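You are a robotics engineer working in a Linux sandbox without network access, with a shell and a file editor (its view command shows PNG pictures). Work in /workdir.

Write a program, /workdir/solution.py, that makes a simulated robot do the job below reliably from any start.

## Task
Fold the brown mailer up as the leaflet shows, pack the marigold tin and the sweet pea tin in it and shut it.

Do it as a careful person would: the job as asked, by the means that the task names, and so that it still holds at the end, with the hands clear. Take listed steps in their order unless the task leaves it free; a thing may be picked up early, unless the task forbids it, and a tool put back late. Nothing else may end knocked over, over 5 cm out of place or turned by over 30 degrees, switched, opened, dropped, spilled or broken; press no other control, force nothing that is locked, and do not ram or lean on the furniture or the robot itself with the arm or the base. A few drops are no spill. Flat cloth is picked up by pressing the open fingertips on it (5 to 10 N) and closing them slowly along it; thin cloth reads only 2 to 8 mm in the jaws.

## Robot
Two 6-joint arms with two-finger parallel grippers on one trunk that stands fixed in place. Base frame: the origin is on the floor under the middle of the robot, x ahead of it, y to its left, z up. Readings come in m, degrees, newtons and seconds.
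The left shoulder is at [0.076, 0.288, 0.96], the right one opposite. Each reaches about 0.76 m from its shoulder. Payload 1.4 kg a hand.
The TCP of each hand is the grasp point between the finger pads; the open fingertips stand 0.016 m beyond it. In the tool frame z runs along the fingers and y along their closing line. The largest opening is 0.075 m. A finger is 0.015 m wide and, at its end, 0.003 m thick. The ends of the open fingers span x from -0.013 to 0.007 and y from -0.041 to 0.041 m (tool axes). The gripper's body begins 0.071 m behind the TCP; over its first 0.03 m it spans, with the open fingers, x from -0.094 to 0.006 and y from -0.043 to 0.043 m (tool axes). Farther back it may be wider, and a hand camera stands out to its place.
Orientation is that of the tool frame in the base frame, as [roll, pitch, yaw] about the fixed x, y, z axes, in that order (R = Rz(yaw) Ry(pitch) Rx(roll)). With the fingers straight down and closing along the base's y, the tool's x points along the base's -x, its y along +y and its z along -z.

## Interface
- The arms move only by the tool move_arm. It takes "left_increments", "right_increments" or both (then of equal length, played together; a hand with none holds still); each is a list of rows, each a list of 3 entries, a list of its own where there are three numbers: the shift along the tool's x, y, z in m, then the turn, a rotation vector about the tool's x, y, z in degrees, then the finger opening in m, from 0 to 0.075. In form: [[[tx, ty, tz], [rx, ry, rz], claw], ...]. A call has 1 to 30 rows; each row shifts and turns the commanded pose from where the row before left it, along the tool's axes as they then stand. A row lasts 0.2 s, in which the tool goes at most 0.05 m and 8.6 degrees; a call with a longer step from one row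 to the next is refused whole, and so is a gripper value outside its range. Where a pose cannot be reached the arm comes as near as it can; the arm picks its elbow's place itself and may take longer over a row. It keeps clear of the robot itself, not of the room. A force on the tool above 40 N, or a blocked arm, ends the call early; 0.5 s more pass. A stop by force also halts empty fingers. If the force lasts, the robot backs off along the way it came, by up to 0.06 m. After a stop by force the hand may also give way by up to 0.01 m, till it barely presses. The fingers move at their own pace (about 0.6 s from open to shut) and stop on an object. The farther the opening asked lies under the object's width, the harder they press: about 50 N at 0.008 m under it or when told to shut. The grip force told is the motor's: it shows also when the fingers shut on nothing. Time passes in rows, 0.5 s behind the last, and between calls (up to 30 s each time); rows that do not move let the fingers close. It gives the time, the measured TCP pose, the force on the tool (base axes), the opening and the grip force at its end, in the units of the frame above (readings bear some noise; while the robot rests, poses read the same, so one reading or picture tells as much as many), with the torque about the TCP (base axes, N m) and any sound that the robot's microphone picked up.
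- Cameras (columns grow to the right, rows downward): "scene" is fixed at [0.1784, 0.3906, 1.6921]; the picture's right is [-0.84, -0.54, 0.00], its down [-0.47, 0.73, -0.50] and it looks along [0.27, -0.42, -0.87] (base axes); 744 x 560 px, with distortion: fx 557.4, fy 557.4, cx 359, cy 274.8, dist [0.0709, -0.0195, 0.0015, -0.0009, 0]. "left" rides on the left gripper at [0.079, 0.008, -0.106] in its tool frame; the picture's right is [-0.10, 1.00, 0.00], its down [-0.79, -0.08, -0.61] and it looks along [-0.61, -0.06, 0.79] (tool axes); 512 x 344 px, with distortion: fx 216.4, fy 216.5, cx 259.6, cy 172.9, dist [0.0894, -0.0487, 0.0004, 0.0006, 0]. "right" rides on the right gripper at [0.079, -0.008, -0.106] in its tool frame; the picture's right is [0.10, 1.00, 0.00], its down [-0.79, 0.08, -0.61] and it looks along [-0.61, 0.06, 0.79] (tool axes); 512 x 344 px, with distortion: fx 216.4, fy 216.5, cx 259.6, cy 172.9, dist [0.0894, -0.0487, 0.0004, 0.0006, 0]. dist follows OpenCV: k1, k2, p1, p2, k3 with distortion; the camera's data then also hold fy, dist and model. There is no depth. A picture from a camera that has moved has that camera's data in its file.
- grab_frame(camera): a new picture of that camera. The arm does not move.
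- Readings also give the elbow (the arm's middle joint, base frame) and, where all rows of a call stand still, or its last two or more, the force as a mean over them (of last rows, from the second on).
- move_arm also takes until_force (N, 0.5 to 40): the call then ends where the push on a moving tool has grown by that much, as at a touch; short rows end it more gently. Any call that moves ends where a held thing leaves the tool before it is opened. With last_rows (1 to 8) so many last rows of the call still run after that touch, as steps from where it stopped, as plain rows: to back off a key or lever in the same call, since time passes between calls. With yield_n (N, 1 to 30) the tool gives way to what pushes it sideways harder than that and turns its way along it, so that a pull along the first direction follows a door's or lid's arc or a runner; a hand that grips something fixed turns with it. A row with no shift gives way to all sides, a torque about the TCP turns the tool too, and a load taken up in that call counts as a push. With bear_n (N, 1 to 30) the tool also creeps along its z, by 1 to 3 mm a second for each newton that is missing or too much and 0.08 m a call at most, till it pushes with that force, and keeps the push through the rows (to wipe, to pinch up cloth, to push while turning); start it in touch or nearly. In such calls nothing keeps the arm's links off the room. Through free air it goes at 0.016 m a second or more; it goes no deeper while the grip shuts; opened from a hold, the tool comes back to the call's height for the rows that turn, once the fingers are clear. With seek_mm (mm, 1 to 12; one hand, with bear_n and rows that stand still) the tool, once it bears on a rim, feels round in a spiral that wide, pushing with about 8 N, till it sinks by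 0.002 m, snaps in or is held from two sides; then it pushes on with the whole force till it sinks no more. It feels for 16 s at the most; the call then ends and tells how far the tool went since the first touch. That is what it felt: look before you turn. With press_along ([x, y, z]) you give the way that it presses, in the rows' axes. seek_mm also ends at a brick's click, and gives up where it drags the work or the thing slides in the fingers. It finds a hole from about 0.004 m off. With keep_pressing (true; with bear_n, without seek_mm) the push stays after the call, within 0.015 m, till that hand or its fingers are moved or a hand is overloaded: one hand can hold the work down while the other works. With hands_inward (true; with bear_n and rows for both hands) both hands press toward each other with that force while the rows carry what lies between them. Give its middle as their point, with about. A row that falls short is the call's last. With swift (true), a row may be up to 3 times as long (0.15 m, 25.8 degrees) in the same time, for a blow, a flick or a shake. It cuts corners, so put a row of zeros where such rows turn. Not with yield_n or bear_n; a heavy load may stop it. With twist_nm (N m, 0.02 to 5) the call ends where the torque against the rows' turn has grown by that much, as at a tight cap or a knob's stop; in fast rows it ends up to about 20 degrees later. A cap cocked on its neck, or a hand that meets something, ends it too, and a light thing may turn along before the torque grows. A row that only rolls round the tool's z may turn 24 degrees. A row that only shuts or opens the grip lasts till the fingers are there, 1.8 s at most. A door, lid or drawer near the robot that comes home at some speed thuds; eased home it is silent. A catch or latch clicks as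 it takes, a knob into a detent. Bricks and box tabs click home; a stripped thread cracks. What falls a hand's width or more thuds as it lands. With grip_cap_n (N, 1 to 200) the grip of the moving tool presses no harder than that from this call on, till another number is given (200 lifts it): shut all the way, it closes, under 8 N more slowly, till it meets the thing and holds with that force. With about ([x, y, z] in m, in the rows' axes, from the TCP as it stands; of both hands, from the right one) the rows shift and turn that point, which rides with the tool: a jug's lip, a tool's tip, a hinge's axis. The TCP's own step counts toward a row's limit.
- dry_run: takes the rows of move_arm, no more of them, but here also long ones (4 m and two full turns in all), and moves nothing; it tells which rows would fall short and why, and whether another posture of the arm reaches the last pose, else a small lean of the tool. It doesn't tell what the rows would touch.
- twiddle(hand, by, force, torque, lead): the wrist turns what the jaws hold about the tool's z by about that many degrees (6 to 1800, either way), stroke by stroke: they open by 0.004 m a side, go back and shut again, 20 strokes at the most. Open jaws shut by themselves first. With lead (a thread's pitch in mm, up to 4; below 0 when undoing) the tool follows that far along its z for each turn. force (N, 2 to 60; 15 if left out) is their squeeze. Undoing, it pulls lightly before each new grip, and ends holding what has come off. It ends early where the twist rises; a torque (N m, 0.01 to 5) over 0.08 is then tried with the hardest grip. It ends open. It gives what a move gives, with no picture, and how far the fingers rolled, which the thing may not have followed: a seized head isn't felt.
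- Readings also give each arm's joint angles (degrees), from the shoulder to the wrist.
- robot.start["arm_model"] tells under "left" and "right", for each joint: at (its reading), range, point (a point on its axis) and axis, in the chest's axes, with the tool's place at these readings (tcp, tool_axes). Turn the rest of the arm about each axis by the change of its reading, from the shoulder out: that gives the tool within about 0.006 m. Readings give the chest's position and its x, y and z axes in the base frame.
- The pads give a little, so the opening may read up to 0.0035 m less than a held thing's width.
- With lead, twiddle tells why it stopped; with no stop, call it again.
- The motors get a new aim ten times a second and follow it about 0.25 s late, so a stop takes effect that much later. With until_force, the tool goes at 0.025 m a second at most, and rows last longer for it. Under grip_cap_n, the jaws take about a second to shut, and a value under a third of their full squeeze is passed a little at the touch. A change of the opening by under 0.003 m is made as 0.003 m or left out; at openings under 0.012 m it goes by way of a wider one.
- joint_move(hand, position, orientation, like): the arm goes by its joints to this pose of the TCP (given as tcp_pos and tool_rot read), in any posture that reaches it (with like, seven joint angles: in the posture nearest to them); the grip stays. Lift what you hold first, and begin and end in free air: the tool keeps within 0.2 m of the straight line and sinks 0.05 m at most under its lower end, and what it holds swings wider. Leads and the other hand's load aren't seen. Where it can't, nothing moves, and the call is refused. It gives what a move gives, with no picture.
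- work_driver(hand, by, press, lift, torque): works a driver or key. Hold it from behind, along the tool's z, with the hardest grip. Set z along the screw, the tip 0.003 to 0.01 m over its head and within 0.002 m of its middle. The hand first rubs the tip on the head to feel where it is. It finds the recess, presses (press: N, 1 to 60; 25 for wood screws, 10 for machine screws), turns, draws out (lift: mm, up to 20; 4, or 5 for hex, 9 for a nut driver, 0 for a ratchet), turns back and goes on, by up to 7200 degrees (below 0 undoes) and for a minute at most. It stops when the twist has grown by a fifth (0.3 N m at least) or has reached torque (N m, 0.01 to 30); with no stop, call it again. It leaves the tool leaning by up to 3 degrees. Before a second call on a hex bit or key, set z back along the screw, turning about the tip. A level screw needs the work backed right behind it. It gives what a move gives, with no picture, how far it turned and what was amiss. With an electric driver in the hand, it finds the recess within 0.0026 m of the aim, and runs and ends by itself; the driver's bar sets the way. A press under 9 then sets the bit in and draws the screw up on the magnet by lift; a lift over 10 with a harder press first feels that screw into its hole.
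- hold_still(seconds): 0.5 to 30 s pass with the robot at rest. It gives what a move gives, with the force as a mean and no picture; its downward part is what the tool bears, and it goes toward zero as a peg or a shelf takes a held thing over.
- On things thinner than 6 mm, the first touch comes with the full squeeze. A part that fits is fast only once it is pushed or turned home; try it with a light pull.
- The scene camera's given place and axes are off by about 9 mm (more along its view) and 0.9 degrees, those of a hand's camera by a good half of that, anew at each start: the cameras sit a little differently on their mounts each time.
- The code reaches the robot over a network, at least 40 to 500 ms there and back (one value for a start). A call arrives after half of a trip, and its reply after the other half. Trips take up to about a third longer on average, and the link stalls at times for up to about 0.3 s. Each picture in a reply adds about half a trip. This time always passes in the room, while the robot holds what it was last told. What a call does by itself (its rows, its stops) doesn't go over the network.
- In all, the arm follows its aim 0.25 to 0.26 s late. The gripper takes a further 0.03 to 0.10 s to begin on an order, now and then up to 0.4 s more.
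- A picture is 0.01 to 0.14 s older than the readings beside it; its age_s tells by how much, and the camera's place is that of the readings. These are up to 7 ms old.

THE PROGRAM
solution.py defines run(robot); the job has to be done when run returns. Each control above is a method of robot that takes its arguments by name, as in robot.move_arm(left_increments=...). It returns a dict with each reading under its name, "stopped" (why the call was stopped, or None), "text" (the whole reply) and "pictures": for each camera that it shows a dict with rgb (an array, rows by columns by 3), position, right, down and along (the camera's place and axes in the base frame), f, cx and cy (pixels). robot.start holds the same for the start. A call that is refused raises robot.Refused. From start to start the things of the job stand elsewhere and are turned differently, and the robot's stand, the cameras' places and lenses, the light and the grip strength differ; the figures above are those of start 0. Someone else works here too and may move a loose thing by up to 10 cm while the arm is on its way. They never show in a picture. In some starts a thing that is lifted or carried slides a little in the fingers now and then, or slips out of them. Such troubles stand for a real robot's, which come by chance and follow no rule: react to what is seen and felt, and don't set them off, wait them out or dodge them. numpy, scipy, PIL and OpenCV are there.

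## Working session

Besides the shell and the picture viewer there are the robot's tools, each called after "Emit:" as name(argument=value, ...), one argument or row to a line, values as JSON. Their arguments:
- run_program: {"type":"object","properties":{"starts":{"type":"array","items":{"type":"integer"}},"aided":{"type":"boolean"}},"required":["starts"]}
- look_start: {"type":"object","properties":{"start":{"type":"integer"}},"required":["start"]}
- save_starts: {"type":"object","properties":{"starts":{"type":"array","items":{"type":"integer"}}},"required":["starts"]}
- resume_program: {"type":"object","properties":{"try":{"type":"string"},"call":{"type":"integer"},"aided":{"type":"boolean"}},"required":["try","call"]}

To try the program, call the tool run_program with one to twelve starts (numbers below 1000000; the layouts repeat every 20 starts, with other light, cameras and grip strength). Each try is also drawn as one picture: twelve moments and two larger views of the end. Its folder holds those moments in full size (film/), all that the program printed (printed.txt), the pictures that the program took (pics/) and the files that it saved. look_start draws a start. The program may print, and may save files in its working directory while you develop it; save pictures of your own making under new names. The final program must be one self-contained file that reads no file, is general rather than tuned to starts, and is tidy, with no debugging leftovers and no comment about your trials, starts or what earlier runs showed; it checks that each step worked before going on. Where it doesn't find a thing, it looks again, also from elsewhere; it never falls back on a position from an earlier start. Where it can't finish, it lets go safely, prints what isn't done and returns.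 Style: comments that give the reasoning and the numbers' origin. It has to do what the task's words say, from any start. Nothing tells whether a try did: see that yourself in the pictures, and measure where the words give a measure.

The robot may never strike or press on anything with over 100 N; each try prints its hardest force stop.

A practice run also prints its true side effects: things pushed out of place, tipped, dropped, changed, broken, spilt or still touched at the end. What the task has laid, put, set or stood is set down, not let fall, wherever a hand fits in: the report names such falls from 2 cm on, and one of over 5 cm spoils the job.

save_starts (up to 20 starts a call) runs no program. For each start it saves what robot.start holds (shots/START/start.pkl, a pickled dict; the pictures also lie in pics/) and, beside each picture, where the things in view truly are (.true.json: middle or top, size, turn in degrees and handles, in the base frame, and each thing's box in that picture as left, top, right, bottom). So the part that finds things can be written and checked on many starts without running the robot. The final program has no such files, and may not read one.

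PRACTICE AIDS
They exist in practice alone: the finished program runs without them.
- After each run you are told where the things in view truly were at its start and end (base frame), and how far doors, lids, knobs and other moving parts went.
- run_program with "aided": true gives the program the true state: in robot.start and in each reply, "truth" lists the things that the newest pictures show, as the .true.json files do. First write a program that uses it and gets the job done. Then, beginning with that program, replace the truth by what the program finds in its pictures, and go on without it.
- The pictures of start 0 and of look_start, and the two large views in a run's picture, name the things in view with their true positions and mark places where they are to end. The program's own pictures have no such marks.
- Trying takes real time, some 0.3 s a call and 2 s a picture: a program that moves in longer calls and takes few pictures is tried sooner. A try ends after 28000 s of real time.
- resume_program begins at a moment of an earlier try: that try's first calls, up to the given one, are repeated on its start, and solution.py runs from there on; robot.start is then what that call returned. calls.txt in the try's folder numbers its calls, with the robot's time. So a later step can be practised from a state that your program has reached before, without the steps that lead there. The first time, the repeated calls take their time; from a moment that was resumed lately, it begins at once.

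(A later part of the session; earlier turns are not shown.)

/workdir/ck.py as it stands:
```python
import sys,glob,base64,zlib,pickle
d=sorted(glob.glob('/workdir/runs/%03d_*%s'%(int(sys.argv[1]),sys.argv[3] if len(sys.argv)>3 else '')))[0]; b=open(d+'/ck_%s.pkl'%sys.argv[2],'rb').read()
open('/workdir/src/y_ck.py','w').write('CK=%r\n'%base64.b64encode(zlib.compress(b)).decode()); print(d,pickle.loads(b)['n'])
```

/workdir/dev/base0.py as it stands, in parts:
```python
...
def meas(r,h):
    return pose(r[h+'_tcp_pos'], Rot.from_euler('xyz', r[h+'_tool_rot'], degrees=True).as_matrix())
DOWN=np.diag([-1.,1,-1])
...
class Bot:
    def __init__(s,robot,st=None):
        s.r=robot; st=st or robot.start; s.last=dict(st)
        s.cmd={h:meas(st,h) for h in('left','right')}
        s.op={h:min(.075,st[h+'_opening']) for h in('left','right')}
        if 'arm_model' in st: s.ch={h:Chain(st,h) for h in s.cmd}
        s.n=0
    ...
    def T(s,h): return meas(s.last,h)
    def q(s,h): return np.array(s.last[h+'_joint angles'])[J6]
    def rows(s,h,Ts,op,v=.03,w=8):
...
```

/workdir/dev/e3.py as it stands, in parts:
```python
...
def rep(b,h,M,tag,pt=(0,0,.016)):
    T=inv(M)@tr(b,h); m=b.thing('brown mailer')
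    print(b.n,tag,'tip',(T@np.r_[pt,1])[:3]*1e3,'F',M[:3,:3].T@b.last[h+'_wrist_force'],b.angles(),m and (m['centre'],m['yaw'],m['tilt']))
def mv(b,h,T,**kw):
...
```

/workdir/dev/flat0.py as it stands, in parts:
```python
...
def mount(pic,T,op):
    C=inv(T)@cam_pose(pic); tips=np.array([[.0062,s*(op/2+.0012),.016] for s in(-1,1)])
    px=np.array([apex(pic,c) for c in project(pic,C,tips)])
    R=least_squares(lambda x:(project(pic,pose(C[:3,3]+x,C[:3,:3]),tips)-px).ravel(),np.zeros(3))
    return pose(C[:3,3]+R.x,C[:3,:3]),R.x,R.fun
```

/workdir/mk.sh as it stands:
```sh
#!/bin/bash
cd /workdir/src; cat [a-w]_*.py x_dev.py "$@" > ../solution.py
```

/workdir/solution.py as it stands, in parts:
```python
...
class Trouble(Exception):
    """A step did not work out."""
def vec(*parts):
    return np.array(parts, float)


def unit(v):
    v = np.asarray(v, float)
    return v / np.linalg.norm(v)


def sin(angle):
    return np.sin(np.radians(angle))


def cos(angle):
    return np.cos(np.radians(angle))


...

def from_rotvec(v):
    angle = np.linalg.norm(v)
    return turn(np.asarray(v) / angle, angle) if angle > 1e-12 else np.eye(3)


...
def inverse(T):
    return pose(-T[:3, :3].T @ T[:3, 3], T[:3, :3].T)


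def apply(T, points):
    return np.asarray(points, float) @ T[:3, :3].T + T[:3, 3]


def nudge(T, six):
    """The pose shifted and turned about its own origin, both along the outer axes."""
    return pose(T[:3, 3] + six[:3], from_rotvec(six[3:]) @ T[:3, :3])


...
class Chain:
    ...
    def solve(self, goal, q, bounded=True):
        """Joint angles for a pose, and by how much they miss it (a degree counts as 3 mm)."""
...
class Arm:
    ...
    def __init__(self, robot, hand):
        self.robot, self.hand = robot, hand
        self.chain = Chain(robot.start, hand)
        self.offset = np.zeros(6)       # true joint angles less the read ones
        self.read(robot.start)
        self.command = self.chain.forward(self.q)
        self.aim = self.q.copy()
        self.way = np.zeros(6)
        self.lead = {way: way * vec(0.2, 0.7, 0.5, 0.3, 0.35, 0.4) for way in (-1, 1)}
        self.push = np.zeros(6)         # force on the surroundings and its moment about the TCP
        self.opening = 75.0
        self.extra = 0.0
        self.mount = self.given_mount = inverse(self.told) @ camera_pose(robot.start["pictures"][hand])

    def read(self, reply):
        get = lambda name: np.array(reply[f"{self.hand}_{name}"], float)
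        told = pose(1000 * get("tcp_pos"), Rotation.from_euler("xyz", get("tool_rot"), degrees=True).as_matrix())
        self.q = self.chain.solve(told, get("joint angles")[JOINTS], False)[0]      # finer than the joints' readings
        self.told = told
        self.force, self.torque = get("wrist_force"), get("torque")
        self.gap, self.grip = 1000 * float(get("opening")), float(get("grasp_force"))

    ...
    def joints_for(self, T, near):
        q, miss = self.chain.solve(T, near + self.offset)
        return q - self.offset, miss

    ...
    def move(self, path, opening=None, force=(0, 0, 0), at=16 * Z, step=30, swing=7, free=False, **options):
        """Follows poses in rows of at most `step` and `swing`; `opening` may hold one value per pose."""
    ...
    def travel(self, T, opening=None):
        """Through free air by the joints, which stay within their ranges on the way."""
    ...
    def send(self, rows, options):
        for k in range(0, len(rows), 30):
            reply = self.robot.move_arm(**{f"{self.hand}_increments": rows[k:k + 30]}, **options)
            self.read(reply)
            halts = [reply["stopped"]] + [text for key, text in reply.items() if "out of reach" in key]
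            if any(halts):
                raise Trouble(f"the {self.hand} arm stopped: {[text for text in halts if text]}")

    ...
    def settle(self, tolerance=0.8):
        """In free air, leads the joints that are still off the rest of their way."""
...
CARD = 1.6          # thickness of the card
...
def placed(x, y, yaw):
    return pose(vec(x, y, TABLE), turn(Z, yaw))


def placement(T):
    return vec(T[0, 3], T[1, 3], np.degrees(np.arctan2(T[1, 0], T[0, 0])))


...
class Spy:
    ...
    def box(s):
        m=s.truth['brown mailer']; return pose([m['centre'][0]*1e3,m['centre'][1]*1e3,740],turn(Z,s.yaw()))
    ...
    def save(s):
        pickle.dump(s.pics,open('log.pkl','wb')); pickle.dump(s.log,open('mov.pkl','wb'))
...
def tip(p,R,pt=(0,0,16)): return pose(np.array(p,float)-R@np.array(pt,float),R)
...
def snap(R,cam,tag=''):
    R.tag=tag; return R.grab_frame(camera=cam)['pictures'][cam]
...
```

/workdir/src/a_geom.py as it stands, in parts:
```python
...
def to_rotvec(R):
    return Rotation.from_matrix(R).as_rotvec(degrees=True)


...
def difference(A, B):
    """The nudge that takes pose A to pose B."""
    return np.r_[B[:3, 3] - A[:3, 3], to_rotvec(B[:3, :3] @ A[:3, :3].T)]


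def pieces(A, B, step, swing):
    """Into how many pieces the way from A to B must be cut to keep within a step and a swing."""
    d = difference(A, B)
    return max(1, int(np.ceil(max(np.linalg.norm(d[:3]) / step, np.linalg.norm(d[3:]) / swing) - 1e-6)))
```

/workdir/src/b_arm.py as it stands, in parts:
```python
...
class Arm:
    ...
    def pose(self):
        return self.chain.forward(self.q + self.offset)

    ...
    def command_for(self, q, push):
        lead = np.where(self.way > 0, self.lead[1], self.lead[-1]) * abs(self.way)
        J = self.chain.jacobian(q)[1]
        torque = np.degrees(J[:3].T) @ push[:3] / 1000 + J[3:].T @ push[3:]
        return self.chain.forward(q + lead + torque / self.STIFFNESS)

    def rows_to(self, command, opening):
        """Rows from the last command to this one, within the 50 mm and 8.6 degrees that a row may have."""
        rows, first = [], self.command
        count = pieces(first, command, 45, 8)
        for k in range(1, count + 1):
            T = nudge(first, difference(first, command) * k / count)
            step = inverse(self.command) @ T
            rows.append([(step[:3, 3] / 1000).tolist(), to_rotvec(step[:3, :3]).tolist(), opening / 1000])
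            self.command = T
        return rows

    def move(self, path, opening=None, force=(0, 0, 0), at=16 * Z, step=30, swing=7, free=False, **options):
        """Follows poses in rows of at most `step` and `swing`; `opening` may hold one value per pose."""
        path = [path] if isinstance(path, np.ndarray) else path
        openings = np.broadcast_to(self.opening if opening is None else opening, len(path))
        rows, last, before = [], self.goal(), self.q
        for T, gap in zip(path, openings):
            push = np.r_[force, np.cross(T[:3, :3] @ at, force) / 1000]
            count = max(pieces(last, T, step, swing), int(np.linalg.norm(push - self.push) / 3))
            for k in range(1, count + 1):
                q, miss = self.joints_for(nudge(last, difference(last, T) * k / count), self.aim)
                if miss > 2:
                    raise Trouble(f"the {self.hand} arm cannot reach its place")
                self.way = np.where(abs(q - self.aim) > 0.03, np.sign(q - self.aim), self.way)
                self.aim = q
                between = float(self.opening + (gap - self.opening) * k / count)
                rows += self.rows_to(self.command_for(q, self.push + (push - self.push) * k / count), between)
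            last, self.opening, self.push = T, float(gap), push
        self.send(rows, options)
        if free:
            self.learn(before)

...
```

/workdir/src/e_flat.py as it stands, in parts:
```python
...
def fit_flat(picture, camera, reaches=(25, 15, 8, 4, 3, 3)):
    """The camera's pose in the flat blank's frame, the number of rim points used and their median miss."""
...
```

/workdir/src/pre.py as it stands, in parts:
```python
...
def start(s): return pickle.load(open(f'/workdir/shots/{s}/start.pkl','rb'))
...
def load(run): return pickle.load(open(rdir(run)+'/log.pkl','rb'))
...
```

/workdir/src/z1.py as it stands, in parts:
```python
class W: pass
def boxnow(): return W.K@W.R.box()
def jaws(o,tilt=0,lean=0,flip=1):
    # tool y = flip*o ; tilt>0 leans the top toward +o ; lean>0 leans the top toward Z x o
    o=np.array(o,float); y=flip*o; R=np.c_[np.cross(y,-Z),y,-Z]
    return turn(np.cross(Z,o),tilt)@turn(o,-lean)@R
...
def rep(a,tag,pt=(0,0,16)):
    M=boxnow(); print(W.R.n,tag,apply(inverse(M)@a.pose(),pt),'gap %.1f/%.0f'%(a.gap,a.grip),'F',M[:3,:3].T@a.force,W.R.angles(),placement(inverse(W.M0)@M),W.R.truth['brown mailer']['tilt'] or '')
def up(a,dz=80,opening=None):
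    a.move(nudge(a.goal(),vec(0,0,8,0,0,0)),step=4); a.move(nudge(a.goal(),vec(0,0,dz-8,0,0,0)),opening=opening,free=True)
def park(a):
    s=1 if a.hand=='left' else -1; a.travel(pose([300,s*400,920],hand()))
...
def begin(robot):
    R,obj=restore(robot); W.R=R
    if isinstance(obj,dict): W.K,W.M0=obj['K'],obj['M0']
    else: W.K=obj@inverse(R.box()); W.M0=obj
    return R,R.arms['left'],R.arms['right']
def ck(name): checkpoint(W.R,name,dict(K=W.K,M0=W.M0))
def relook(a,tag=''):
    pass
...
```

```bash
cd /workdir/src && python3 - <<'E'
s=open('z1.py').read()
a=s.index("def relook"); 
s=s[:a]+'''
def margin(a,Ts):
    q=a.chain.home; m=1e9
    for T in Ts:
        q,miss=a.joints_for(T,q)
        if miss>1: return -miss
        d=np.minimum(q-a.chain.limits[:,0],a.chain.limits[:,1]-q); m=min(m,d[5]/3,d[3],d[4],d[2])
        x=apply(T,[[0,0,0],[95,0,-106],[-94,0,-71],[0,43,-71],[0,-43,-71]])[:,0]; m=min(m,(min(x[0]-60,x.min())-135)/3)
    return m
def choose(a,make,leans=(0,10,-10,20,-20,30,-30,40,-40),flips=(1,-1),need=2):
    for l in leans:
        m,f=max((margin(a,make(f,l)),f) for f in flips)
        if m>need: return f,l
    raise Trouble('no posture')
def corner(R):
    # x of the fingertip's lowest corner
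    return -6*np.clip(R[2,0]*8,-1,1)
def tipat(p,R,y,ex): return tip(p-corner(R)*unit(R[:,0]*vec(1,1,0))*-1,R,(corner(R),y,ex))
def drag(a,goal,F=8,spot=(0,0),gap=75,angs=(90,)):
    M=boxnow(); p0=placement(M); p1=np.array(goal,float); ex=16+a.extra
    n=int(max(np.linalg.norm(p1[:2]-p0[:2])/12,abs(p1[2]-p0[2])/4))+1
    Ms=[placed(*p) for p in np.linspace(p0,p1,n+1)]
    mk=lambda f,l:tipat(vec(*spot,CARD),jaws((cos(angs[0]),sin(angs[0]),0),0,l,f),0,ex)
    f,l=choose(a,lambda f,l:[Mk@mk(f,l) for Mk in Ms[::3]+Ms[-1:]]); T=mk(f,l); print('drag',f,l)
    a.travel(M@nudge(T,vec(0,0,60,0,0,0)),gap); a.move(M@nudge(T,vec(0,0,8,0,0,0)),free=True); a.settle()
    a.move(M@T,force=-F*Z,step=3)
    a.move([Mk@T for Mk in Ms[1:]],force=-F*Z,step=14); rep(a,'dragged')
    up(a,70); print(placement(boxnow()))
    if hasattr(W.R.r,'mock'): W.K=Ms[-1]@inverse(W.R.box())
def hold(a,p,o,tilt=26,F=10,gap=0,**kw):
    M=boxnow(); ex=16+a.extra; o=vec(*o,0)
    P=lambda f,l:tipat(vec(*p,CARD),jaws(o,tilt,l,f),f*(gap/2+2.3),ex)
    T=P(*choose(a,lambda f,l:[M@P(f,l),M@nudge(P(f,l),vec(0,0,70,0,0,0))],**kw))
    a.travel(M@nudge(T,vec(0,0,70,0,0,0)),gap); a.move(M@nudge(T,vec(0,0,8,0,0,0)),free=True); a.settle()
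    a.move(M@T,force=-F*Z,step=3); rep(a,'hold')
def catch(a,E,o,tilt=20,gap=30,Fz=4,Fi=4,c=5,also=(),**kw):
    # outer finger's pad, leaning outward
    M=boxnow(); E=vec(*E,0); o=vec(*o,0); ex=16+a.extra
    Q=lambda f,l,p,t=tilt,g=gap:tipat(vec(*p),jaws(o,t,l,f),f*g/2,ex)
    f,l=choose(a,lambda f,l:[M@Q(f,l,E+c*o)]+[M@Q(f,l,p,t) for p,t in also],**kw); pt=vec(0,f*gap/2,ex); ow=M[:3,:3]@o; z0=2.3*sin(tilt)*Z
    P=lambda p,t=tilt,g=gap:M@Q(f,l,p,t,g); print('catch',f,l)
    a.travel(P(E+c*o+50*Z),gap); a.move(P(E+c*o+8*Z),free=True); a.settle()
    a.move(P(E+c*o+z0),force=-Fz*Z,at=pt,step=3); rep(a,'down',pt)
    a.move(P(E+z0),force=-Fz*Z-(Fz+Fi)*ow,at=pt,step=2); rep(a,'in',pt)
    a.move(P(E+z0+2*Z),force=-Fi*ow,at=pt,step=2); rep(a,'unload',pt)
    return M,f,pt,P
'''
open('z1.py','w').write(s)
E
cat > t3.py <<'E'
def run(robot):
    R,L,Rt=begin(robot)
    try:
        drag(L,(335,140,0),spot=(-100,160),gap=50); park(L); snap(R,'scene'); ck('rot')
        hold(L,(0,30),(0,1))
        a=Rt; o=-Y
        M,f,pt,P=catch(a,(25,-105.4),(0,-1),also=[((25,-15,5),20)]); ow=M[:3,:3]@o; H=vec(25,-53.5,.8)
        arc=lambda th,r:H+r*(o*cos(th)+Z*sin(th))
        for th in(10,20,30):
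            a.move([P(arc(t,52)) for t in(th-5,th)],force=-3*ow,at=pt,step=3); rep(a,'arc%d'%th,pt)
        snap(R,'scene'); snap(R,'right'); ck('caught')
    finally: R.save()
E
cat > /workdir/mock.py <<'E'
# kinematic stand-in: catches Python errors and unreachable poses before a real try
import sys,os,pickle,runpy,io,contextlib,numpy as np
from scipy.spatial.transform import Rotation
g=runpy.run_path('/workdir/solution.py'); ck=pickle.loads(g['zlib'].decompress(g['base64'].b64decode(g['CK'])))
st=pickle.load(open('/workdir/shots/17/start.pkl','rb'))
class Mock:
    mock=True; Refused=Exception
    def __init__(s):
        s.T={h:d['command'].copy() for h,d in ck['arms'].items()}; s.q={h:d['q'].copy() for h,d in ck['arms'].items()}; s.op={h:d['opening']/1e3 for h,d in ck['arms'].items()}
        s.ch={}
        for h,d in ck['arms'].items(): c=g['Chain'].__new__(g['Chain']); c.__dict__.update(d['chain']); s.ch[h]=c
        s.start=s.reply()
    def reply(s):
        r=dict(stopped=None,text='',t=0,truth=list(ck['truth'].values()))
        for h,T in s.T.items():
            s.q[h]=s.ch[h].solve(T,s.q[h],False)[0]
            r.update({h+'_tcp_pos':T[:3,3]/1e3,h+'_tool_rot':Rotation.from_matrix(T[:3,:3]).as_euler('xyz',degrees=True),h+'_joint angles':np.insert(s.q[h],2,0),h+'_wrist_force':[0,0,0],h+'_torque':[0,0,0],h+'_opening':s.op[h],h+'_grasp_force':0})
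        return r
    def move_arm(s,**kw):
        for h in s.T:
            for t,r,o in kw.get(h+'_increments',[]):
                assert np.linalg.norm(t)<=.05 and np.linalg.norm(r)<=8.6 and 0<=o<=.075,(t,r,o)
                s.T[h]=s.T[h]@g['pose'](np.array(t)*1e3,g['from_rotvec'](r)); s.op[h]=o; s.q[h]=s.ch[h].solve(s.T[h],s.q[h],False)[0]
        return s.reply()
    def hold_still(s,**kw): return s.reply()
    def dry_run(s,**kw): return {}
    def grab_frame(s,camera): return dict(pictures={camera:st['pictures'][camera]},truth=list(ck['truth'].values()))
os.makedirs('/tmp/mock',exist_ok=True); os.chdir('/tmp/mock'); b=io.StringIO()
g['Arm'].settle=lambda s,tolerance=0:None; g['Arm'].learn=lambda s,b:None
try:
    with contextlib.redirect_stdout(b): g['run'](Mock())
    print('mock ok', [l for l in b.getvalue().split('\n') if l and not l[0].isdigit()][:30])
except BaseException:
    print(b.getvalue()[-300:]); import traceback; print(traceback.format_exc()[-900:])
E
/workdir/mk.sh y_ck.py z1.py t3.py; python3 ../mock.py
```

```text
mock ok ['drag 1 -10', '[357.8  62.8 -78.9]', 'CK rot 55', 'catch -1 0', 'CK caught 68']
```

Emit:
resume_program(
  try="018_start17",
  call=46,
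  aided=true,
)

```text
start 17: the program ran to its end; ended at 130 s after 34 calls; force stops 0; side effects: wj mailer is still touched; picture: runs/023_start17/film.png
truly, at the start (base frame, m): brown mailer middle [0.356, 0.076, 0.741], turned -77.0 degrees; marigold tin middle [0.4, -0.254, 0.764], turned -82.0 degrees; brown mailer inside top [0.36, 0.076, 0.742], turned -77.0 degrees; sweet pea tin middle [0.49, -0.235, 0.764], turned -74.0 degrees; brown mailer front wall middle [0.279, 0.058, 0.741], turned to 0.0 degrees (shut 90.0, open 0.0); brown mailer left front ear middle [0.256, 0.162, 0.741], turned to -0.0 degrees (shut 90.0, open 0.0); brown mailer left outer wall middle [0.331, 0.185, 0.741], turned to -0.0 degrees (shut 90.0, open 0.0); brown mailer left wall top middle [0.324, 0.212, 0.741], turned to 0.0 degrees (shut 90.0, open 0.0); brown mailer back wall middle [0.434, 0.094, 0.741], turned to -0.0 degrees (shut 90.0, open 0.0); brown mailer left back ear middle [0.408, 0.197, 0.741], turned to 0.0 degrees (shut 90.0, open 0.0); brown mailer right front ear middle [0.304, -0.046, 0.741], turned to -0.0 degrees (shut 90.0, open 0.0); brown mailer right outer wall middle [0.381, -0.034, 0.741], turned to -0.0 degrees (shut 90.0, open 0.0); brown mailer left inner wall middle [0.318, 0.239, 0.741], turned to 0.0 degrees (shut 90.0, open 0.0); seed tin board middle [0.445, -0.244, 0.745], turned -78.0 degrees; brown mailer right wall top middle [0.388, -0.061, 0.741], turned to 0.0 degrees (shut 90.0, open 0.0); brown mailer right back ear middle [0.456, -0.011, 0.741], turned to 0.0 degrees (shut 90.0, open 0.0)
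truly, at the end (base frame, m): brown mailer middle [0.362, 0.133, 0.741], turned -13.0 degrees; marigold tin middle [0.4, -0.254, 0.764], turned -82.0 degrees; brown mailer inside top [0.363, 0.137, 0.742], turned -13.0 degrees; sweet pea tin middle [0.49, -0.235, 0.764], turned -74.0 degrees; brown mailer back wall middle [0.38, 0.211, 0.741], turned to 0.0 degrees (shut 90.0, open 0.0); brown mailer front wall middle [0.344, 0.056, 0.741], turned to -0.0 degrees (shut 90.0, open 0.0); brown mailer left back ear middle [0.276, 0.233, 0.741], turned to 0.0 degrees (shut 90.0, open 0.0); brown mailer left outer wall middle [0.253, 0.158, 0.741], turned to 0.1 degrees (shut 90.0, open 0.0); brown mailer left wall top middle [0.225, 0.165, 0.741], turned to -0.0 degrees (shut 90.0, open 0.0); brown mailer right front ear middle [0.449, 0.034, 0.741], turned to 0.0 degrees (shut 90.0, open 0.0); brown mailer lid middle [0.397, 0.287, 0.741], turned to -0.0 degrees (shut 90.0, open 0.0); brown mailer right outer wall middle [0.471, 0.108, 0.741], turned to -0.0 degrees (shut 90.0, open 0.0); brown mailer left lid wing middle [0.304, 0.311, 0.741], turned to 0.0 degrees (shut 90.0, open 0.0); brown mailer left inner wall middle [0.198, 0.171, 0.741], turned to -0.0 degrees (shut 90.0, open 0.0); brown mailer left front ear middle [0.241, 0.081, 0.741], turned to 0.0 degrees (shut 90.0, open 0.0); brown mailer right wall top middle [0.499, 0.102, 0.741], turned to 0.0 degrees (shut 90.0, open 0.0)
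truly, parts that move: brown mailer front wall turns from 90 (shut) to 0 (open) degrees: 0 at the start, 0 to 0 on the way, -0 at the end; brown mailer left front ear turns from 90 (shut) to 0 (open) degrees: -0 at the start, -0 to -0 on the way, 0 at the end; brown mailer left outer wall turns from 90 (shut) to 0 (open) degrees: -0 at the start, -0 to 0.1 on the way, 0.1 at the end; brown mailer left wall top turns from 90 (shut) to 0 (open) degrees: 0 at the start, 0 to 0 on the way, -0 at the end; brown mailer back wall turns from 90 (shut) to 0 (open) degrees: -0 at the start, -0 to -0 on the way, 0 at the end; brown mailer left back ear turns from 90 (shut) to 0 (open) degrees: 0 at the start, 0 to 0 on the way, 0 at the end; brown mailer right front ear turns from 90 (shut) to 0 (open) degrees: -0 at the start, -0 to -0 on the way, 0 at the end; brown mailer right outer wall turns from 90 (shut) to 0 (open) degrees: -0 at the start, -0 to -0 on the way, -0 at the end
drag 1 -10
55 dragged [-119.2  154.2    2.5] gap 49.9/0 F [5.6 1.1 6.9]  [-54.1  19.   63.3] 
[366.1 119.5 -15.1]
CK rot 59
66 hold [-0.4 33.7  2.1] gap 0.0/38 F [-3.4  1.  13.5]  [-80.2  -7.6  78.9] 
catch -1 0
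73 down [  21.8 -114.2    1.4] gap 30.2/0 F [0.6 1.3 6.3]  [-80.2  -7.6  78.9] 
74 in [ 31.5 -70.8   5.5] gap 30.5/0 F [-3.4 -4.4  0.8]  [-80.2  -7.6  78.9] 
75 unload [ 32.9 -75.6  17.7] gap 30.5/0 F [ 3.1  2.1 -1.3]  [-80.2  -7.6  78.9] 
76 arc10 [ 30.7 -81.2  19.9] gap 30.5/0 F [ 0.7  1.2 -2.2]  [-80.2  -7.6  78.9] 
77 arc20 [ 29.7 -80.7  28.5] gap 30.5/0 F [-1.2 -1.  -1.4]  [-80.2  -7.6  78.9] 
78 arc30 [ 31.3 -77.8  36.9] gap 30.5/0 F [ 2.1  0.2 -3.2]  [-80.2  -7.6  78.9] 
CK caught 80
```

```bash
cd /workdir/src && sed -i "s/if hasattr(W.R.r,'mock'):/if type(W.R.r).__name__=='Mock':/" z1.py && sed -i 's/drag(L,(335,140,0)/drag(L,(320,140,8)/' t3.py && /workdir/mk.sh y_ck.py z1.py t3.py; python3 ../mock.py
```

```text
mock ok ['drag 1 -20', '[357.8  62.8 -78.9]', 'CK rot 55', 'catch -1 0', 'CK caught 68']
```

Emit:
resume_program(
  try="018_start17",
  call=46,
  aided=true,
)

```text
start 17: the program ran to its end; ended at 132 s after 34 calls; force stops 0; side effects: wj mailer is still touched; picture: runs/024_start17/film.png
truly, at the start (base frame, m): brown mailer middle [0.356, 0.076, 0.741], turned -77.0 degrees; marigold tin middle [0.4, -0.254, 0.764], turned -82.0 degrees; brown mailer inside top [0.36, 0.076, 0.742], turned -77.0 degrees; sweet pea tin middle [0.49, -0.235, 0.764], turned -74.0 degrees; brown mailer front wall middle [0.279, 0.058, 0.741], turned to 0.0 degrees (shut 90.0, open 0.0); brown mailer left front ear middle [0.256, 0.162, 0.741], turned to -0.0 degrees (shut 90.0, open 0.0); brown mailer left outer wall middle [0.331, 0.185, 0.741], turned to -0.0 degrees (shut 90.0, open 0.0); brown mailer left wall top middle [0.324, 0.212, 0.741], turned to 0.0 degrees (shut 90.0, open 0.0); brown mailer back wall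 middle [0.434, 0.094, 0.741], turned to -0.0 degrees (shut 90.0, open 0.0); brown mailer left back ear middle [0.408, 0.197, 0.741], turned to 0.0 degrees (shut 90.0, open 0.0); brown mailer right front ear middle [0.304, -0.046, 0.741], turned to -0.0 degrees (shut 90.0, open 0.0); brown mailer right outer wall middle [0.381, -0.034, 0.741], turned to -0.0 degrees (shut 90.0, open 0.0); brown mailer left inner wall middle [0.318, 0.239, 0.741], turned to 0.0 degrees (shut 90.0, open 0.0); seed tin board middle [0.445, -0.244, 0.745], turned -78.0 degrees; brown mailer right wall top middle [0.388, -0.061, 0.741], turned to 0.0 degrees (shut 90.0, open 0.0); brown mailer right back ear middle [0.456, -0.011, 0.741], turned to 0.0 degrees (shut 90.0, open 0.0)
truly, at the end (base frame, m): brown mailer middle [0.35, 0.129, 0.741], turned -8.0 degrees; brown mailer inside top [0.351, 0.133, 0.742], turned -8.0 degrees; sweet pea tin middle [0.49, -0.235, 0.764], turned -74.0 degrees; brown mailer back wall middle [0.361, 0.208, 0.741], turned to -0.0 degrees (shut 90.0, open 0.0); brown mailer front wall middle [0.339, 0.051, 0.741], turned to 0.0 degrees (shut 90.0, open 0.0); brown mailer right front ear middle [0.445, 0.037, 0.741], turned to 0.1 degrees (shut 90.0, open 0.0); brown mailer left back ear middle [0.256, 0.221, 0.741], turned to 0.4 degrees (shut 90.0, open 0.0); brown mailer right back ear middle [0.467, 0.191, 0.741], turned to 0.1 degrees (shut 90.0, open 0.0); brown mailer left outer wall middle [0.239, 0.145, 0.741], turned to 0.1 degrees (shut 90.0, open 0.0); brown mailer right outer wall middle [0.461, 0.113, 0.741], turned to 0.0 degrees (shut 90.0, open 0.0); brown mailer lid middle [0.372, 0.285, 0.741], turned to 0.0 degrees (shut 90.0, open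 0.0); brown mailer right wall top middle [0.489, 0.109, 0.741], turned to 0.0 degrees (shut 90.0, open 0.0); brown mailer left wall top middle [0.211, 0.149, 0.741], turned to -0.0 degrees (shut 90.0, open 0.0); brown mailer left front ear middle [0.233, 0.067, 0.741], turned to 0.0 degrees (shut 90.0, open 0.0); brown mailer left lid wing middle [0.277, 0.301, 0.741], turned to -0.0 degrees (shut 90.0, open 0.0); brown mailer right lid wing middle [0.468, 0.273, 0.741], turned to 0.0 degrees (shut 90.0, open 0.0)
truly, parts that move: brown mailer front wall turns from 90 (shut) to 0 (open) degrees: 0 at the start, 0 to 0 on the way, 0 at the end; brown mailer left front ear turns from 90 (shut) to 0 (open) degrees: -0 at the start, -0 to -0 on the way, 0 at the end; brown mailer left outer wall turns from 90 (shut) to 0 (open) degrees: -0 at the start, -0 to 0.1 on the way, 0.1 at the end; brown mailer left wall top turns from 90 (shut) to 0 (open) degrees: 0 at the start, 0 to 0 on the way, -0 at the end; brown mailer back wall turns from 90 (shut) to 0 (open) degrees: -0 at the start, -0 to 0.2 on the way, -0 at the end; brown mailer left back ear turns from 90 (shut) to 0 (open) degrees: 0 at the start, 0 to 0.4 on the way, 0.4 at the end; brown mailer right front ear turns from 90 (shut) to 0 (open) degrees: -0 at the start, -0 to 0.1 on the way, 0.1 at the end; brown mailer right outer wall turns from 90 (shut) to 0 (open) degrees: -0 at the start, -0 to -0 on the way, 0 at the end
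drag 1 -20
55 dragged [-117.6  153.9    2.2] gap 49.9/0 F [ 9.3  2.6 18.4] llw=-1 [-44.   26.9  62.2] 
[353.9 116.  -10.3]
CK rot 59
66 hold [-0.2 32.9  2.8] gap 0.0/38 F [-4.5  1.1 13. ]  [-53.    6.4  68.6] 
catch -1 0
73 down [  23.  -115.    -0.6] gap 30.5/0 F [-0.1  0.6  5. ]  [-53.    6.4  68.6] 
74 in [ 37.6 -69.4  10.3] gap 30.5/0 F [-3.7 -6.4  1.7]  [-53.    6.4  68.6] 
75 unload [ 37.5 -74.5  19. ] gap 30.5/0 F [ 4.   3.9 -1.6]  [-53.    6.4  68.6] 
76 arc10 [ 32.3 -81.8  19. ] gap 30.5/0 F [ 0.4  1.  -1.8]  [-53.    6.4  68.6] 
77 arc20 [ 31.3 -81.7  27.7] gap 30.5/0 F [-0.4 -0.3 -1.7]  [-53.    6.4  68.6] 
78 arc30 [ 33.4 -79.   36.6] gap 30.5/0 F [-0.2 -1.2 -1.4]  [-53.    6.4  68.6] 
CK caught 80
```

```bash
cd /workdir/src && python3 - <<'E'
s=open('z1.py').read()
a=s.index("    a.move(P(E+c*o+z0),force"); b=s.index("    return M,f,pt,P")
s=s[:a]+'''    a.move(P(E+c*o-dz*Z),step=3); rep(a,'down',pt)
    a.move(P(E-di*o-dz*Z),step=3); rep(a,'in',pt)
    a.move(P(E-di*o+4*Z),step=2); rep(a,'unload',pt)
'''+s[b:]
s=s.replace("Fz=4,Fi=4,","dz=6,di=12,")
open('z1.py','w').write(s)
E
cat > t3.py <<'E'
def run(robot):
    R,L,Rt=begin(robot)
    try:
        hold(L,(0,30),(0,1))
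        a=Rt; o=-Y
        M,f,pt,P=catch(a,(25,-105.4),(0,-1),also=[((25,-15,5),20)]); ow=M[:3,:3]@o; H=vec(25,-53.5,.8)
        arc=lambda th,r:H+r*(o*cos(th)+Z*sin(th))
        for th in(10,20,30,45):
            a.move([P(arc(t,52)-10*o+3*Z) for t in(th-5,th)],step=3); rep(a,'arc%d'%th,pt)
        snap(R,'scene'); snap(R,'right')
        if R.truth['front wall']['now']<20: return
        ck('caught')
        # shut the jaws behind the wall and go on with the outer face
        a.move([P(arc(45,52)-10*o+3*Z,20,30),P(arc(45,52)+14*o,20,30),P(arc(45,52)+14*o+30*Z,20,30)],step=5); rep(a,'released',pt)
        a.move(P(arc(0,62)+30*Z,26,0),opening=0)
        S=lambda p,t=26:P(p+2.3*o,t,0)
        pt=vec(0,0,16+a.extra)
        a.move(S(arc(0,62)+5*Z),step=8); a.move(S(arc(8,44)),step=4); rep(a,'under',pt); cur=8
        for top in(90,120,150,175,175):
            if top==150: up(L,70); park(L)
            a.move([S(arc(t,38)+2*Z) for t in np.linspace(cur,top,12)],step=6); rep(a,'top%d'%top,pt)
            if top==175: a.move(S(arc(180,38)+2*Z),force=-5*Z,step=3); rep(a,'pressed',pt)
            snap(R,'scene'); snap(R,'right')
            a.move([S(arc(t,40)+2*Z) for t in np.linspace(top,30,12)],step=8); rep(a,'back',pt); cur=30
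        up(a,70); park(a); snap(R,'scene'); ck('front')
    finally: R.save()
E
python3 ../ck.py 24 rot; /workdir/mk.sh y_ck.py z1.py t3.py; python3 ../mock.py
```

```text
/workdir/runs/024_start17 59
mock ok ['catch -1 0']
```

Emit:
resume_program(
  try="024_start17",
  call=59,
  aided=true,
)

```text
start 17: the program ran to its end; ended at 134 s after 20 calls; force stops 0; side effects: wj mailer is still touched; picture: runs/025_start17/film.png
truly, at the start (base frame, m): brown mailer middle [0.356, 0.076, 0.741], turned -77.0 degrees; marigold tin middle [0.4, -0.254, 0.764], turned -82.0 degrees; brown mailer inside top [0.36, 0.076, 0.742], turned -77.0 degrees; sweet pea tin middle [0.49, -0.235, 0.764], turned -74.0 degrees; brown mailer front wall middle [0.279, 0.058, 0.741], turned to 0.0 degrees (shut 90.0, open 0.0); brown mailer left front ear middle [0.256, 0.162, 0.741], turned to -0.0 degrees (shut 90.0, open 0.0); brown mailer left outer wall middle [0.331, 0.185, 0.741], turned to -0.0 degrees (shut 90.0, open 0.0); brown mailer left wall top middle [0.324, 0.212, 0.741], turned to 0.0 degrees (shut 90.0, open 0.0); brown mailer back wall middle [0.434, 0.094, 0.741], turned to -0.0 degrees (shut 90.0, open 0.0); brown mailer left back ear middle [0.408, 0.197, 0.741], turned to 0.0 degrees (shut 90.0, open 0.0); brown mailer right front ear middle [0.304, -0.046, 0.741], turned to -0.0 degrees (shut 90.0, open 0.0); brown mailer right outer wall middle [0.381, -0.034, 0.741], turned to -0.0 degrees (shut 90.0, open 0.0); brown mailer left inner wall middle [0.318, 0.239, 0.741], turned to 0.0 degrees (shut 90.0, open 0.0); seed tin board middle [0.445, -0.244, 0.745], turned -78.0 degrees; brown mailer right wall top middle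 [0.388, -0.061, 0.741], turned to 0.0 degrees (shut 90.0, open 0.0); brown mailer right back ear middle [0.456, -0.011, 0.741], turned to 0.0 degrees (shut 90.0, open 0.0)
truly, at the end (base frame, m): brown mailer middle [0.35, 0.129, 0.741], turned -8.0 degrees; brown mailer inside top [0.351, 0.133, 0.742], turned -8.0 degrees; sweet pea tin middle [0.49, -0.235, 0.764], turned -74.0 degrees; brown mailer back wall middle [0.361, 0.208, 0.741], turned to -0.0 degrees (shut 90.0, open 0.0); brown mailer front wall middle [0.339, 0.051, 0.741], turned to -0.0 degrees (shut 90.0, open 0.0); brown mailer right front ear middle [0.445, 0.037, 0.741], turned to 0.1 degrees (shut 90.0, open 0.0); brown mailer right back ear middle [0.467, 0.191, 0.741], turned to 0.1 degrees (shut 90.0, open 0.0); brown mailer left back ear middle [0.256, 0.221, 0.741], turned to 0.4 degrees (shut 90.0, open 0.0); brown mailer lid middle [0.372, 0.285, 0.741], turned to 0.0 degrees (shut 90.0, open 0.0); brown mailer right outer wall middle [0.461, 0.113, 0.741], turned to 0.0 degrees (shut 90.0, open 0.0); brown mailer left outer wall middle [0.239, 0.145, 0.741], turned to 0.1 degrees (shut 90.0, open 0.0); brown mailer right wall top middle [0.489, 0.109, 0.741], turned to 0.0 degrees (shut 90.0, open 0.0); brown mailer left wall top middle [0.211, 0.149, 0.741], turned to -0.0 degrees (shut 90.0, open 0.0); brown mailer left front ear middle [0.233, 0.067, 0.741], turned to 0.0 degrees (shut 90.0, open 0.0); brown mailer right lid wing middle [0.468, 0.273, 0.741], turned to 0.0 degrees (shut 90.0, open 0.0); brown mailer left lid wing middle [0.277, 0.301, 0.741], turned to -0.0 degrees (shut 90.0, open 0.0)
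truly, parts that move: brown mailer front wall turns from 90 (shut) to 0 (open) degrees: 0 at the start, 0 to 0 on the way, -0 at the end; brown mailer left front ear turns from 90 (shut) to 0 (open) degrees: -0 at the start, -0 to -0 on the way, 0 at the end; brown mailer left outer wall turns from 90 (shut) to 0 (open) degrees: -0 at the start, -0 to 0.1 on the way, 0.1 at the end; brown mailer left wall top turns from 90 (shut) to 0 (open) degrees: 0 at the start, 0 to 0 on the way, -0 at the end; brown mailer back wall turns from 90 (shut) to 0 (open) degrees: -0 at the start, -0 to 0.2 on the way, -0 at the end; brown mailer left back ear turns from 90 (shut) to 0 (open) degrees: 0 at the start, 0 to 0.4 on the way, 0.4 at the end; brown mailer right front ear turns from 90 (shut) to 0 (open) degrees: -0 at the start, -0 to 0.1 on the way, 0.1 at the end; brown mailer right outer wall turns from 90 (shut) to 0 (open) degrees: -0 at the start, -0 to -0 on the way, 0 at the end
64 hold [ 1.  34.8  2.7] gap 0.0/38 F [ 1.6 -0.  10.9]  [-53.    6.4  68.6] 
catch -1 0
71 down [  23.8 -112.    -0.4] gap 30.5/0 F [-0.8 -2.2  6.1]  [-53.    6.4  68.6] 
72 in [  22.4 -109.6    0.2] gap 30.7/1 F [-2.3 -9.1  7.4]  [-53.    6.4  68.6] 
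73 unload [ 31.3 -91.1   6.6] gap 30.5/0 F [ 1.8  1.4 -2. ]  [-53.    6.4  68.6] 
74 arc10 [ 30.2 -94.8  13.7] gap 30.5/0 F [-1.  -0.7 -2.4]  [-53.    6.4  68.6] 
75 arc20 [ 28.6 -91.4  21.4] gap 30.5/0 F [-1.1 -0.5 -2.8]  [-53.    6.4  68.6] 
76 arc30 [ 29.3 -86.4  31.2] gap 30.5/0 F [ 0.6 -0.9 -2.1]  [-53.    6.4  68.6] 
77 arc45 [ 28.7 -79.5  41.3] gap 30.5/0 F [1.6 0.3 0.9]  [-53.    6.4  68.6]
```

```bash
cd /workdir/src && cat >> z1.py <<'E'
def look_flat(a,M,tag=''):
    pic=snap(W.R,a.hand,tag)
    if type(W.R.r).__name__=='Mock': return M
    C,n,e=fit_flat(pic,inverse(M)@a.pose()@a.mount,(12,6,3,3)); Ml=a.pose()@a.mount@inverse(C)
    print('look',n,round(e,2),difference(np.eye(4),inverse(M)@Ml)); return Ml
def catch_test(a,E,o,tilt,di,dz=4,gap=30,c=4,lean=0,M=None,rise=(2,7),sp=1):
    E=vec(*E,0); o=vec(*o,0); ex=16+a.extra
    Q=lambda f,l,p,t=tilt,g=gap:tipat(vec(*p),jaws(o,t,l,f),f*g/2,ex)
    f,l=choose(a,lambda f,l:[M@Q(f,l,E+c*o)],leans=(lean,)); pt=vec(corner(Q(f,l,E)[:3,:3]),f*gap/2,ex)
    P=lambda p:M@Q(f,l,p); out=[]
    def note(): out.append('%s %.0f|%.0f'%((apply(inverse(M)@a.pose(),pt)-E)[1:],(M[:3,:3].T@a.force)[1],W.R.truth['front wall']['now']))
    a.move(P(E+c*o+8*Z),gap,free=True); a.settle()
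    a.move(P(E+c*o-dz*Z),step=3); note()
    a.move(P(E-di*o-dz*Z),step=3); note()
    a.move(P(E-di*o+rise[0]*Z),step=sp); note()
    a.move(P(E-di*o+rise[1]*Z),step=2); note()
    W.R.hold_still(seconds=3); note()
    print('t%d di%d l%d'%(tilt,di,lean),*out)
    a.move(P(E+8*o+9*Z),step=4)
E
cat > t3.py <<'E'
def run(robot):
    R,L,Rt=begin(robot)
    try:
        hold(L,(0,30),(0,1))
        a=Rt; M=boxnow()
        T=M@tipat(vec(25,-110,25),jaws((0,-1,0),8,0,-1),-15,16); a.travel(T,30); M=look_flat(a,M)
        for tilt,di,lean in((8,7,0),(8,4,0),(8,11,0),(4,7,0),(14,7,0),(20,7,0),(20,4,0),(8,7,15),(8,7,-10),(14,11,0),(4,11,0)):
            catch_test(a,(25,-105.4),(0,-1),tilt,di,lean=lean,M=M)
        print(placement(boxnow()))
    finally: R.save()
E
/workdir/mk.sh y_ck.py z1.py t3.py; python3 ../mock.py | cut -c1-300
```

```text
mock ok ['t8 di7 l0 [-4.5 -9.3] 0|0 [ 8.1 -7.2] 0|0 [12.6  9.8] 0|0 [12.5 14.8] 0|0 [12.5 14.8] 0|0', 't8 di4 l0 [-5.1 -9.5] 0|0 [ 4.5 -7.4] 0|0 [9.  9.5] 0|0 [ 8.9 14.5] 0|0 [ 8.9 14.5] 0|0', 't8 di11 l0 [-5.1 -9.5] 0|0 [11.5 -7.4] 0|0 [16.   9.6] 0|0 [15.9 14.6] 0|0 [15.9 14.6] 0|0', 't4 di7 l0 [-
```

Emit:
resume_program(
  try="024_start17",
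  call=59,
  aided=true,
)

```text
start 17: the program ran to its end; ended at 289 s after 116 calls; force stops 0; side effects: wj mailer is still touched; picture: runs/026_start17/film.png
truly, at the start (base frame, m): brown mailer middle [0.356, 0.076, 0.741], turned -77.0 degrees; marigold tin middle [0.4, -0.254, 0.764], turned -82.0 degrees; brown mailer inside top [0.36, 0.076, 0.742], turned -77.0 degrees; sweet pea tin middle [0.49, -0.235, 0.764], turned -74.0 degrees; brown mailer front wall middle [0.279, 0.058, 0.741], turned to 0.0 degrees (shut 90.0, open 0.0); brown mailer left front ear middle [0.256, 0.162, 0.741], turned to -0.0 degrees (shut 90.0, open 0.0); brown mailer left outer wall middle [0.331, 0.185, 0.741], turned to -0.0 degrees (shut 90.0, open 0.0); brown mailer left wall top middle [0.324, 0.212, 0.741], turned to 0.0 degrees (shut 90.0, open 0.0); brown mailer back wall middle [0.434, 0.094, 0.741], turned to -0.0 degrees (shut 90.0, open 0.0); brown mailer left back ear middle [0.408, 0.197, 0.741], turned to 0.0 degrees (shut 90.0, open 0.0); brown mailer right front ear middle [0.304, -0.046, 0.741], turned to -0.0 degrees (shut 90.0, open 0.0); brown mailer right outer wall middle [0.381, -0.034, 0.741], turned to -0.0 degrees (shut 90.0, open 0.0); brown mailer left inner wall middle [0.318, 0.239, 0.741], turned to 0.0 degrees (shut 90.0, open 0.0); seed tin board middle [0.445, -0.244, 0.745], turned -78.0 degrees; brown mailer right wall top middle [0.388, -0.061, 0.741], turned to 0.0 degrees (shut 90.0, open 0.0); brown mailer right back ear middle [0.456, -0.011, 0.741], turned to 0.0 degrees (shut 90.0, open 0.0)
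truly, at the end (base frame, m): brown mailer middle [0.35, 0.129, 0.741], turned -8.0 degrees; marigold tin middle [0.4, -0.254, 0.764], turned -82.0 degrees; brown mailer inside top [0.351, 0.133, 0.742], turned -8.0 degrees; sweet pea tin middle [0.49, -0.235, 0.764], turned -74.0 degrees; brown mailer front wall middle [0.339, 0.05, 0.741], turned to -0.0 degrees (shut 90.0, open 0.0); brown mailer back wall middle [0.361, 0.207, 0.741], turned to 0.0 degrees (shut 90.0, open 0.0); brown mailer right front ear middle [0.445, 0.036, 0.741], turned to 0.1 degrees (shut 90.0, open 0.0); brown mailer right back ear middle [0.467, 0.191, 0.741], turned to 0.1 degrees (shut 90.0, open 0.0); brown mailer left back ear middle [0.255, 0.221, 0.741], turned to 0.3 degrees (shut 90.0, open 0.0); brown mailer lid middle [0.372, 0.285, 0.741], turned to -0.0 degrees (shut 90.0, open 0.0); brown mailer right outer wall middle [0.461, 0.113, 0.741], turned to 0.0 degrees (shut 90.0, open 0.0); brown mailer left outer wall middle [0.239, 0.144, 0.741], turned to 0.1 degrees (shut 90.0, open 0.0); brown mailer left front ear middle [0.234, 0.067, 0.741], turned to -0.0 degrees (shut 90.0, open 0.0); brown mailer right wall top middle [0.489, 0.109, 0.741], turned to 0.0 degrees (shut 90.0, open 0.0); brown mailer left wall top middle [0.211, 0.148, 0.741], turned to -0.0 degrees (shut 90.0, open 0.0); brown mailer right lid wing middle [0.468, 0.273, 0.741], turned to 0.0 degrees (shut 90.0, open 0.0)
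truly, parts that move: brown mailer front wall turns from 90 (shut) to 0 (open) degrees: 0 at the start, 0 to 2 on the way, -0 at the end; brown mailer left front ear turns from 90 (shut) to 0 (open) degrees: -0 at the start, -0 to -0 on the way, -0 at the end; brown mailer left outer wall turns from 90 (shut) to 0 (open) degrees: -0 at the start, -0 to 0.1 on the way, 0.1 at the end; brown mailer left wall top turns from 90 (shut) to 0 (open) degrees: 0 at the start, 0 to 0 on the way, -0 at the end; brown mailer back wall turns from 90 (shut) to 0 (open) degrees: -0 at the start, -0 to -0 on the way, 0 at the end; brown mailer left back ear turns from 90 (shut) to 0 (open) degrees: 0 at the start, 0 to 0.4 on the way, 0.3 at the end; brown mailer right front ear turns from 90 (shut) to 0 (open) degrees: -0 at the start, -0 to 0.1 on the way, 0.1 at the end; brown mailer right outer wall turns from 90 (shut) to 0 (open) degrees: -0 at the start, -0 to -0 on the way, 0 at the end
64 hold [ 1.  34.8  2.7] gap 0.0/38 F [ 1.6 -0.  10.9]  [-53.    6.4  68.6] 
look 102 0.23 [-1.9  1.1 -1.7  0.2  0.   0.5]
t8 di7 l0 [-4.1  1.8] -4|0 [-3.2  1.6] -8|0 [11.9  6.6] -2|0 [10.6  7.1] -0|0 [10.6  7.1] -0|0
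t8 di4 l0 [-3.5  1.8] -4|0 [-2.9  1.8] -6|0 [2.6 5.6] -1|-0 [4.5 7.6] 2|-0 [4.5 7.6] 2|-0
t8 di11 l0 [-3.5  1.8] -0|-0 [-1.4  1.9] -7|-0 [1.4 3.3] 1|0 [1.5 4.3] -0|0 [1.5 4.3] -0|1
t4 di7 l0 [-2.6  1.8] -1|1 [-0.3  2.1] -6|-0 [1.  3.2] 1|0 [0.7 4.1] 0|0 [0.7 4.1] 0|1
t14 di7 l0 [-2.9  1.8] -1|1 [-1.2  2.1] -7|1 [1.  5.1] -3|1 [6.1 8.4] 5|1 [6.1 8.4] 5|1
t20 di7 l0 [-3.2  2.1] -2|1 [-1.3  1.9] -9|1 [0.8 3.6] -1|1 [0.8 4.1] -2|1 [0.8 4.1] -2|1
t20 di4 l0 [-4.5  1.8] -5|1 [-2.1  1.9] -7|1 [0.9 4.2] -2|1 [0.9 6.1] -0|1 [0.9 6.1] -0|1
t8 di7 l15 [-1.8  2.3] 3|1 [-0.6  2.2] -8|1 [0.3 4. ] -4|1 [-0.   4.7] -3|1 [-0.   4.7] -3|1
t8 di7 l-10 [-6.   1.5] -5|1 [-4.8  2. ] -5|1 [0.9 4.3] -3|2 [0.8 5. ] -2|2 [0.8 5. ] -2|2
t14 di11 l0 [-3.3  1.8] -2|1 [-1.8  2. ] -8|1 [1.2 3.3] -2|1 [1.2 3.8] -2|1 [1.2 3.8] -2|2
t4 di11 l0 [-4.3  1.5] -3|1 [-2.5  2. ] -9|-0 [10.3  5.1] 1|-0 [10.9  5.6] 1|-0 [10.9  5.6] 1|-0
[353.9 116.  -10.3]
```

```bash
cd /workdir/src && python3 - <<'E'
s=open('b_arm.py').read()
s=s.replace("def rows_to(self, command, opening):","def rows_to(self, command, opening, step=45):")
s=s.replace("count = pieces(first, command, 45, 8)","count = pieces(first, command, step, 8)")
s=s.replace('''            step = inverse(self.command) @ T
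            rows.append([(step[:3, 3] / 1000).tolist(), to_rotvec(step[:3, :3]).tolist(), opening / 1000])''','''            row = inverse(self.command) @ T
            rows.append([(row[:3, 3] / 1000).tolist(), to_rotvec(row[:3, :3]).tolist(), opening / 1000])''')
s=s.replace("rows += self.rows_to(self.command_for(q, self.push + (push - self.push) * k / count), between)","command = self.command_for(q, self.push + (push - self.push) * k / count)\n                rows += self.rows_to(command, between, min(45, 1.3 * step))")
open('b_arm.py','w').write(s)
s=open('z1.py').read()
s=s.replace("rise=(2,7)","rise=(2,12)").replace("W.R.hold_still(seconds=3); note()","W.R.hold_still(seconds=2); note()").replace("a.move(P(E+8*o+9*Z),step=4)","a.move(P(E+8*o+12*Z),step=4)")
s=s.replace("; note()\n    a.move(P(E-di*o-dz*Z),step=3); note()","\n    a.move(P(E-di*o-dz*Z),step=3); note()")
open('z1.py','w').write(s)
s=open('t3.py').read()
s=s.replace("M=look_flat(a,M)","M2=look_flat(a,M); M=placed(*placement(M2))")
s=s.replace("((8,7,0),(8,4,0),(8,11,0),(4,7,0),(14,7,0),(20,7,0),(20,4,0),(8,7,15),(8,7,-10),(14,11,0),(4,11,0))","((8,7,0),(8,4,0),(8,11,0),(4,7,0),(14,7,0),(20,7,0),(8,7,15),(8,7,-10),(14,11,0),(14,4,0))")
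open('t3.py','w').write(s)
E
/workdir/mk.sh y_ck.py z1.py t3.py; python3 ../mock.py | cut -c1-100
```

```text
mock ok ['t8 di7 l0 [ 8.1 -7.2] 0|0 [12.6  9.8] 0|0 [12.4 19.8] 0|0 [12.4 19.8] 0|0', 't8 di4 l0 [ 4
```

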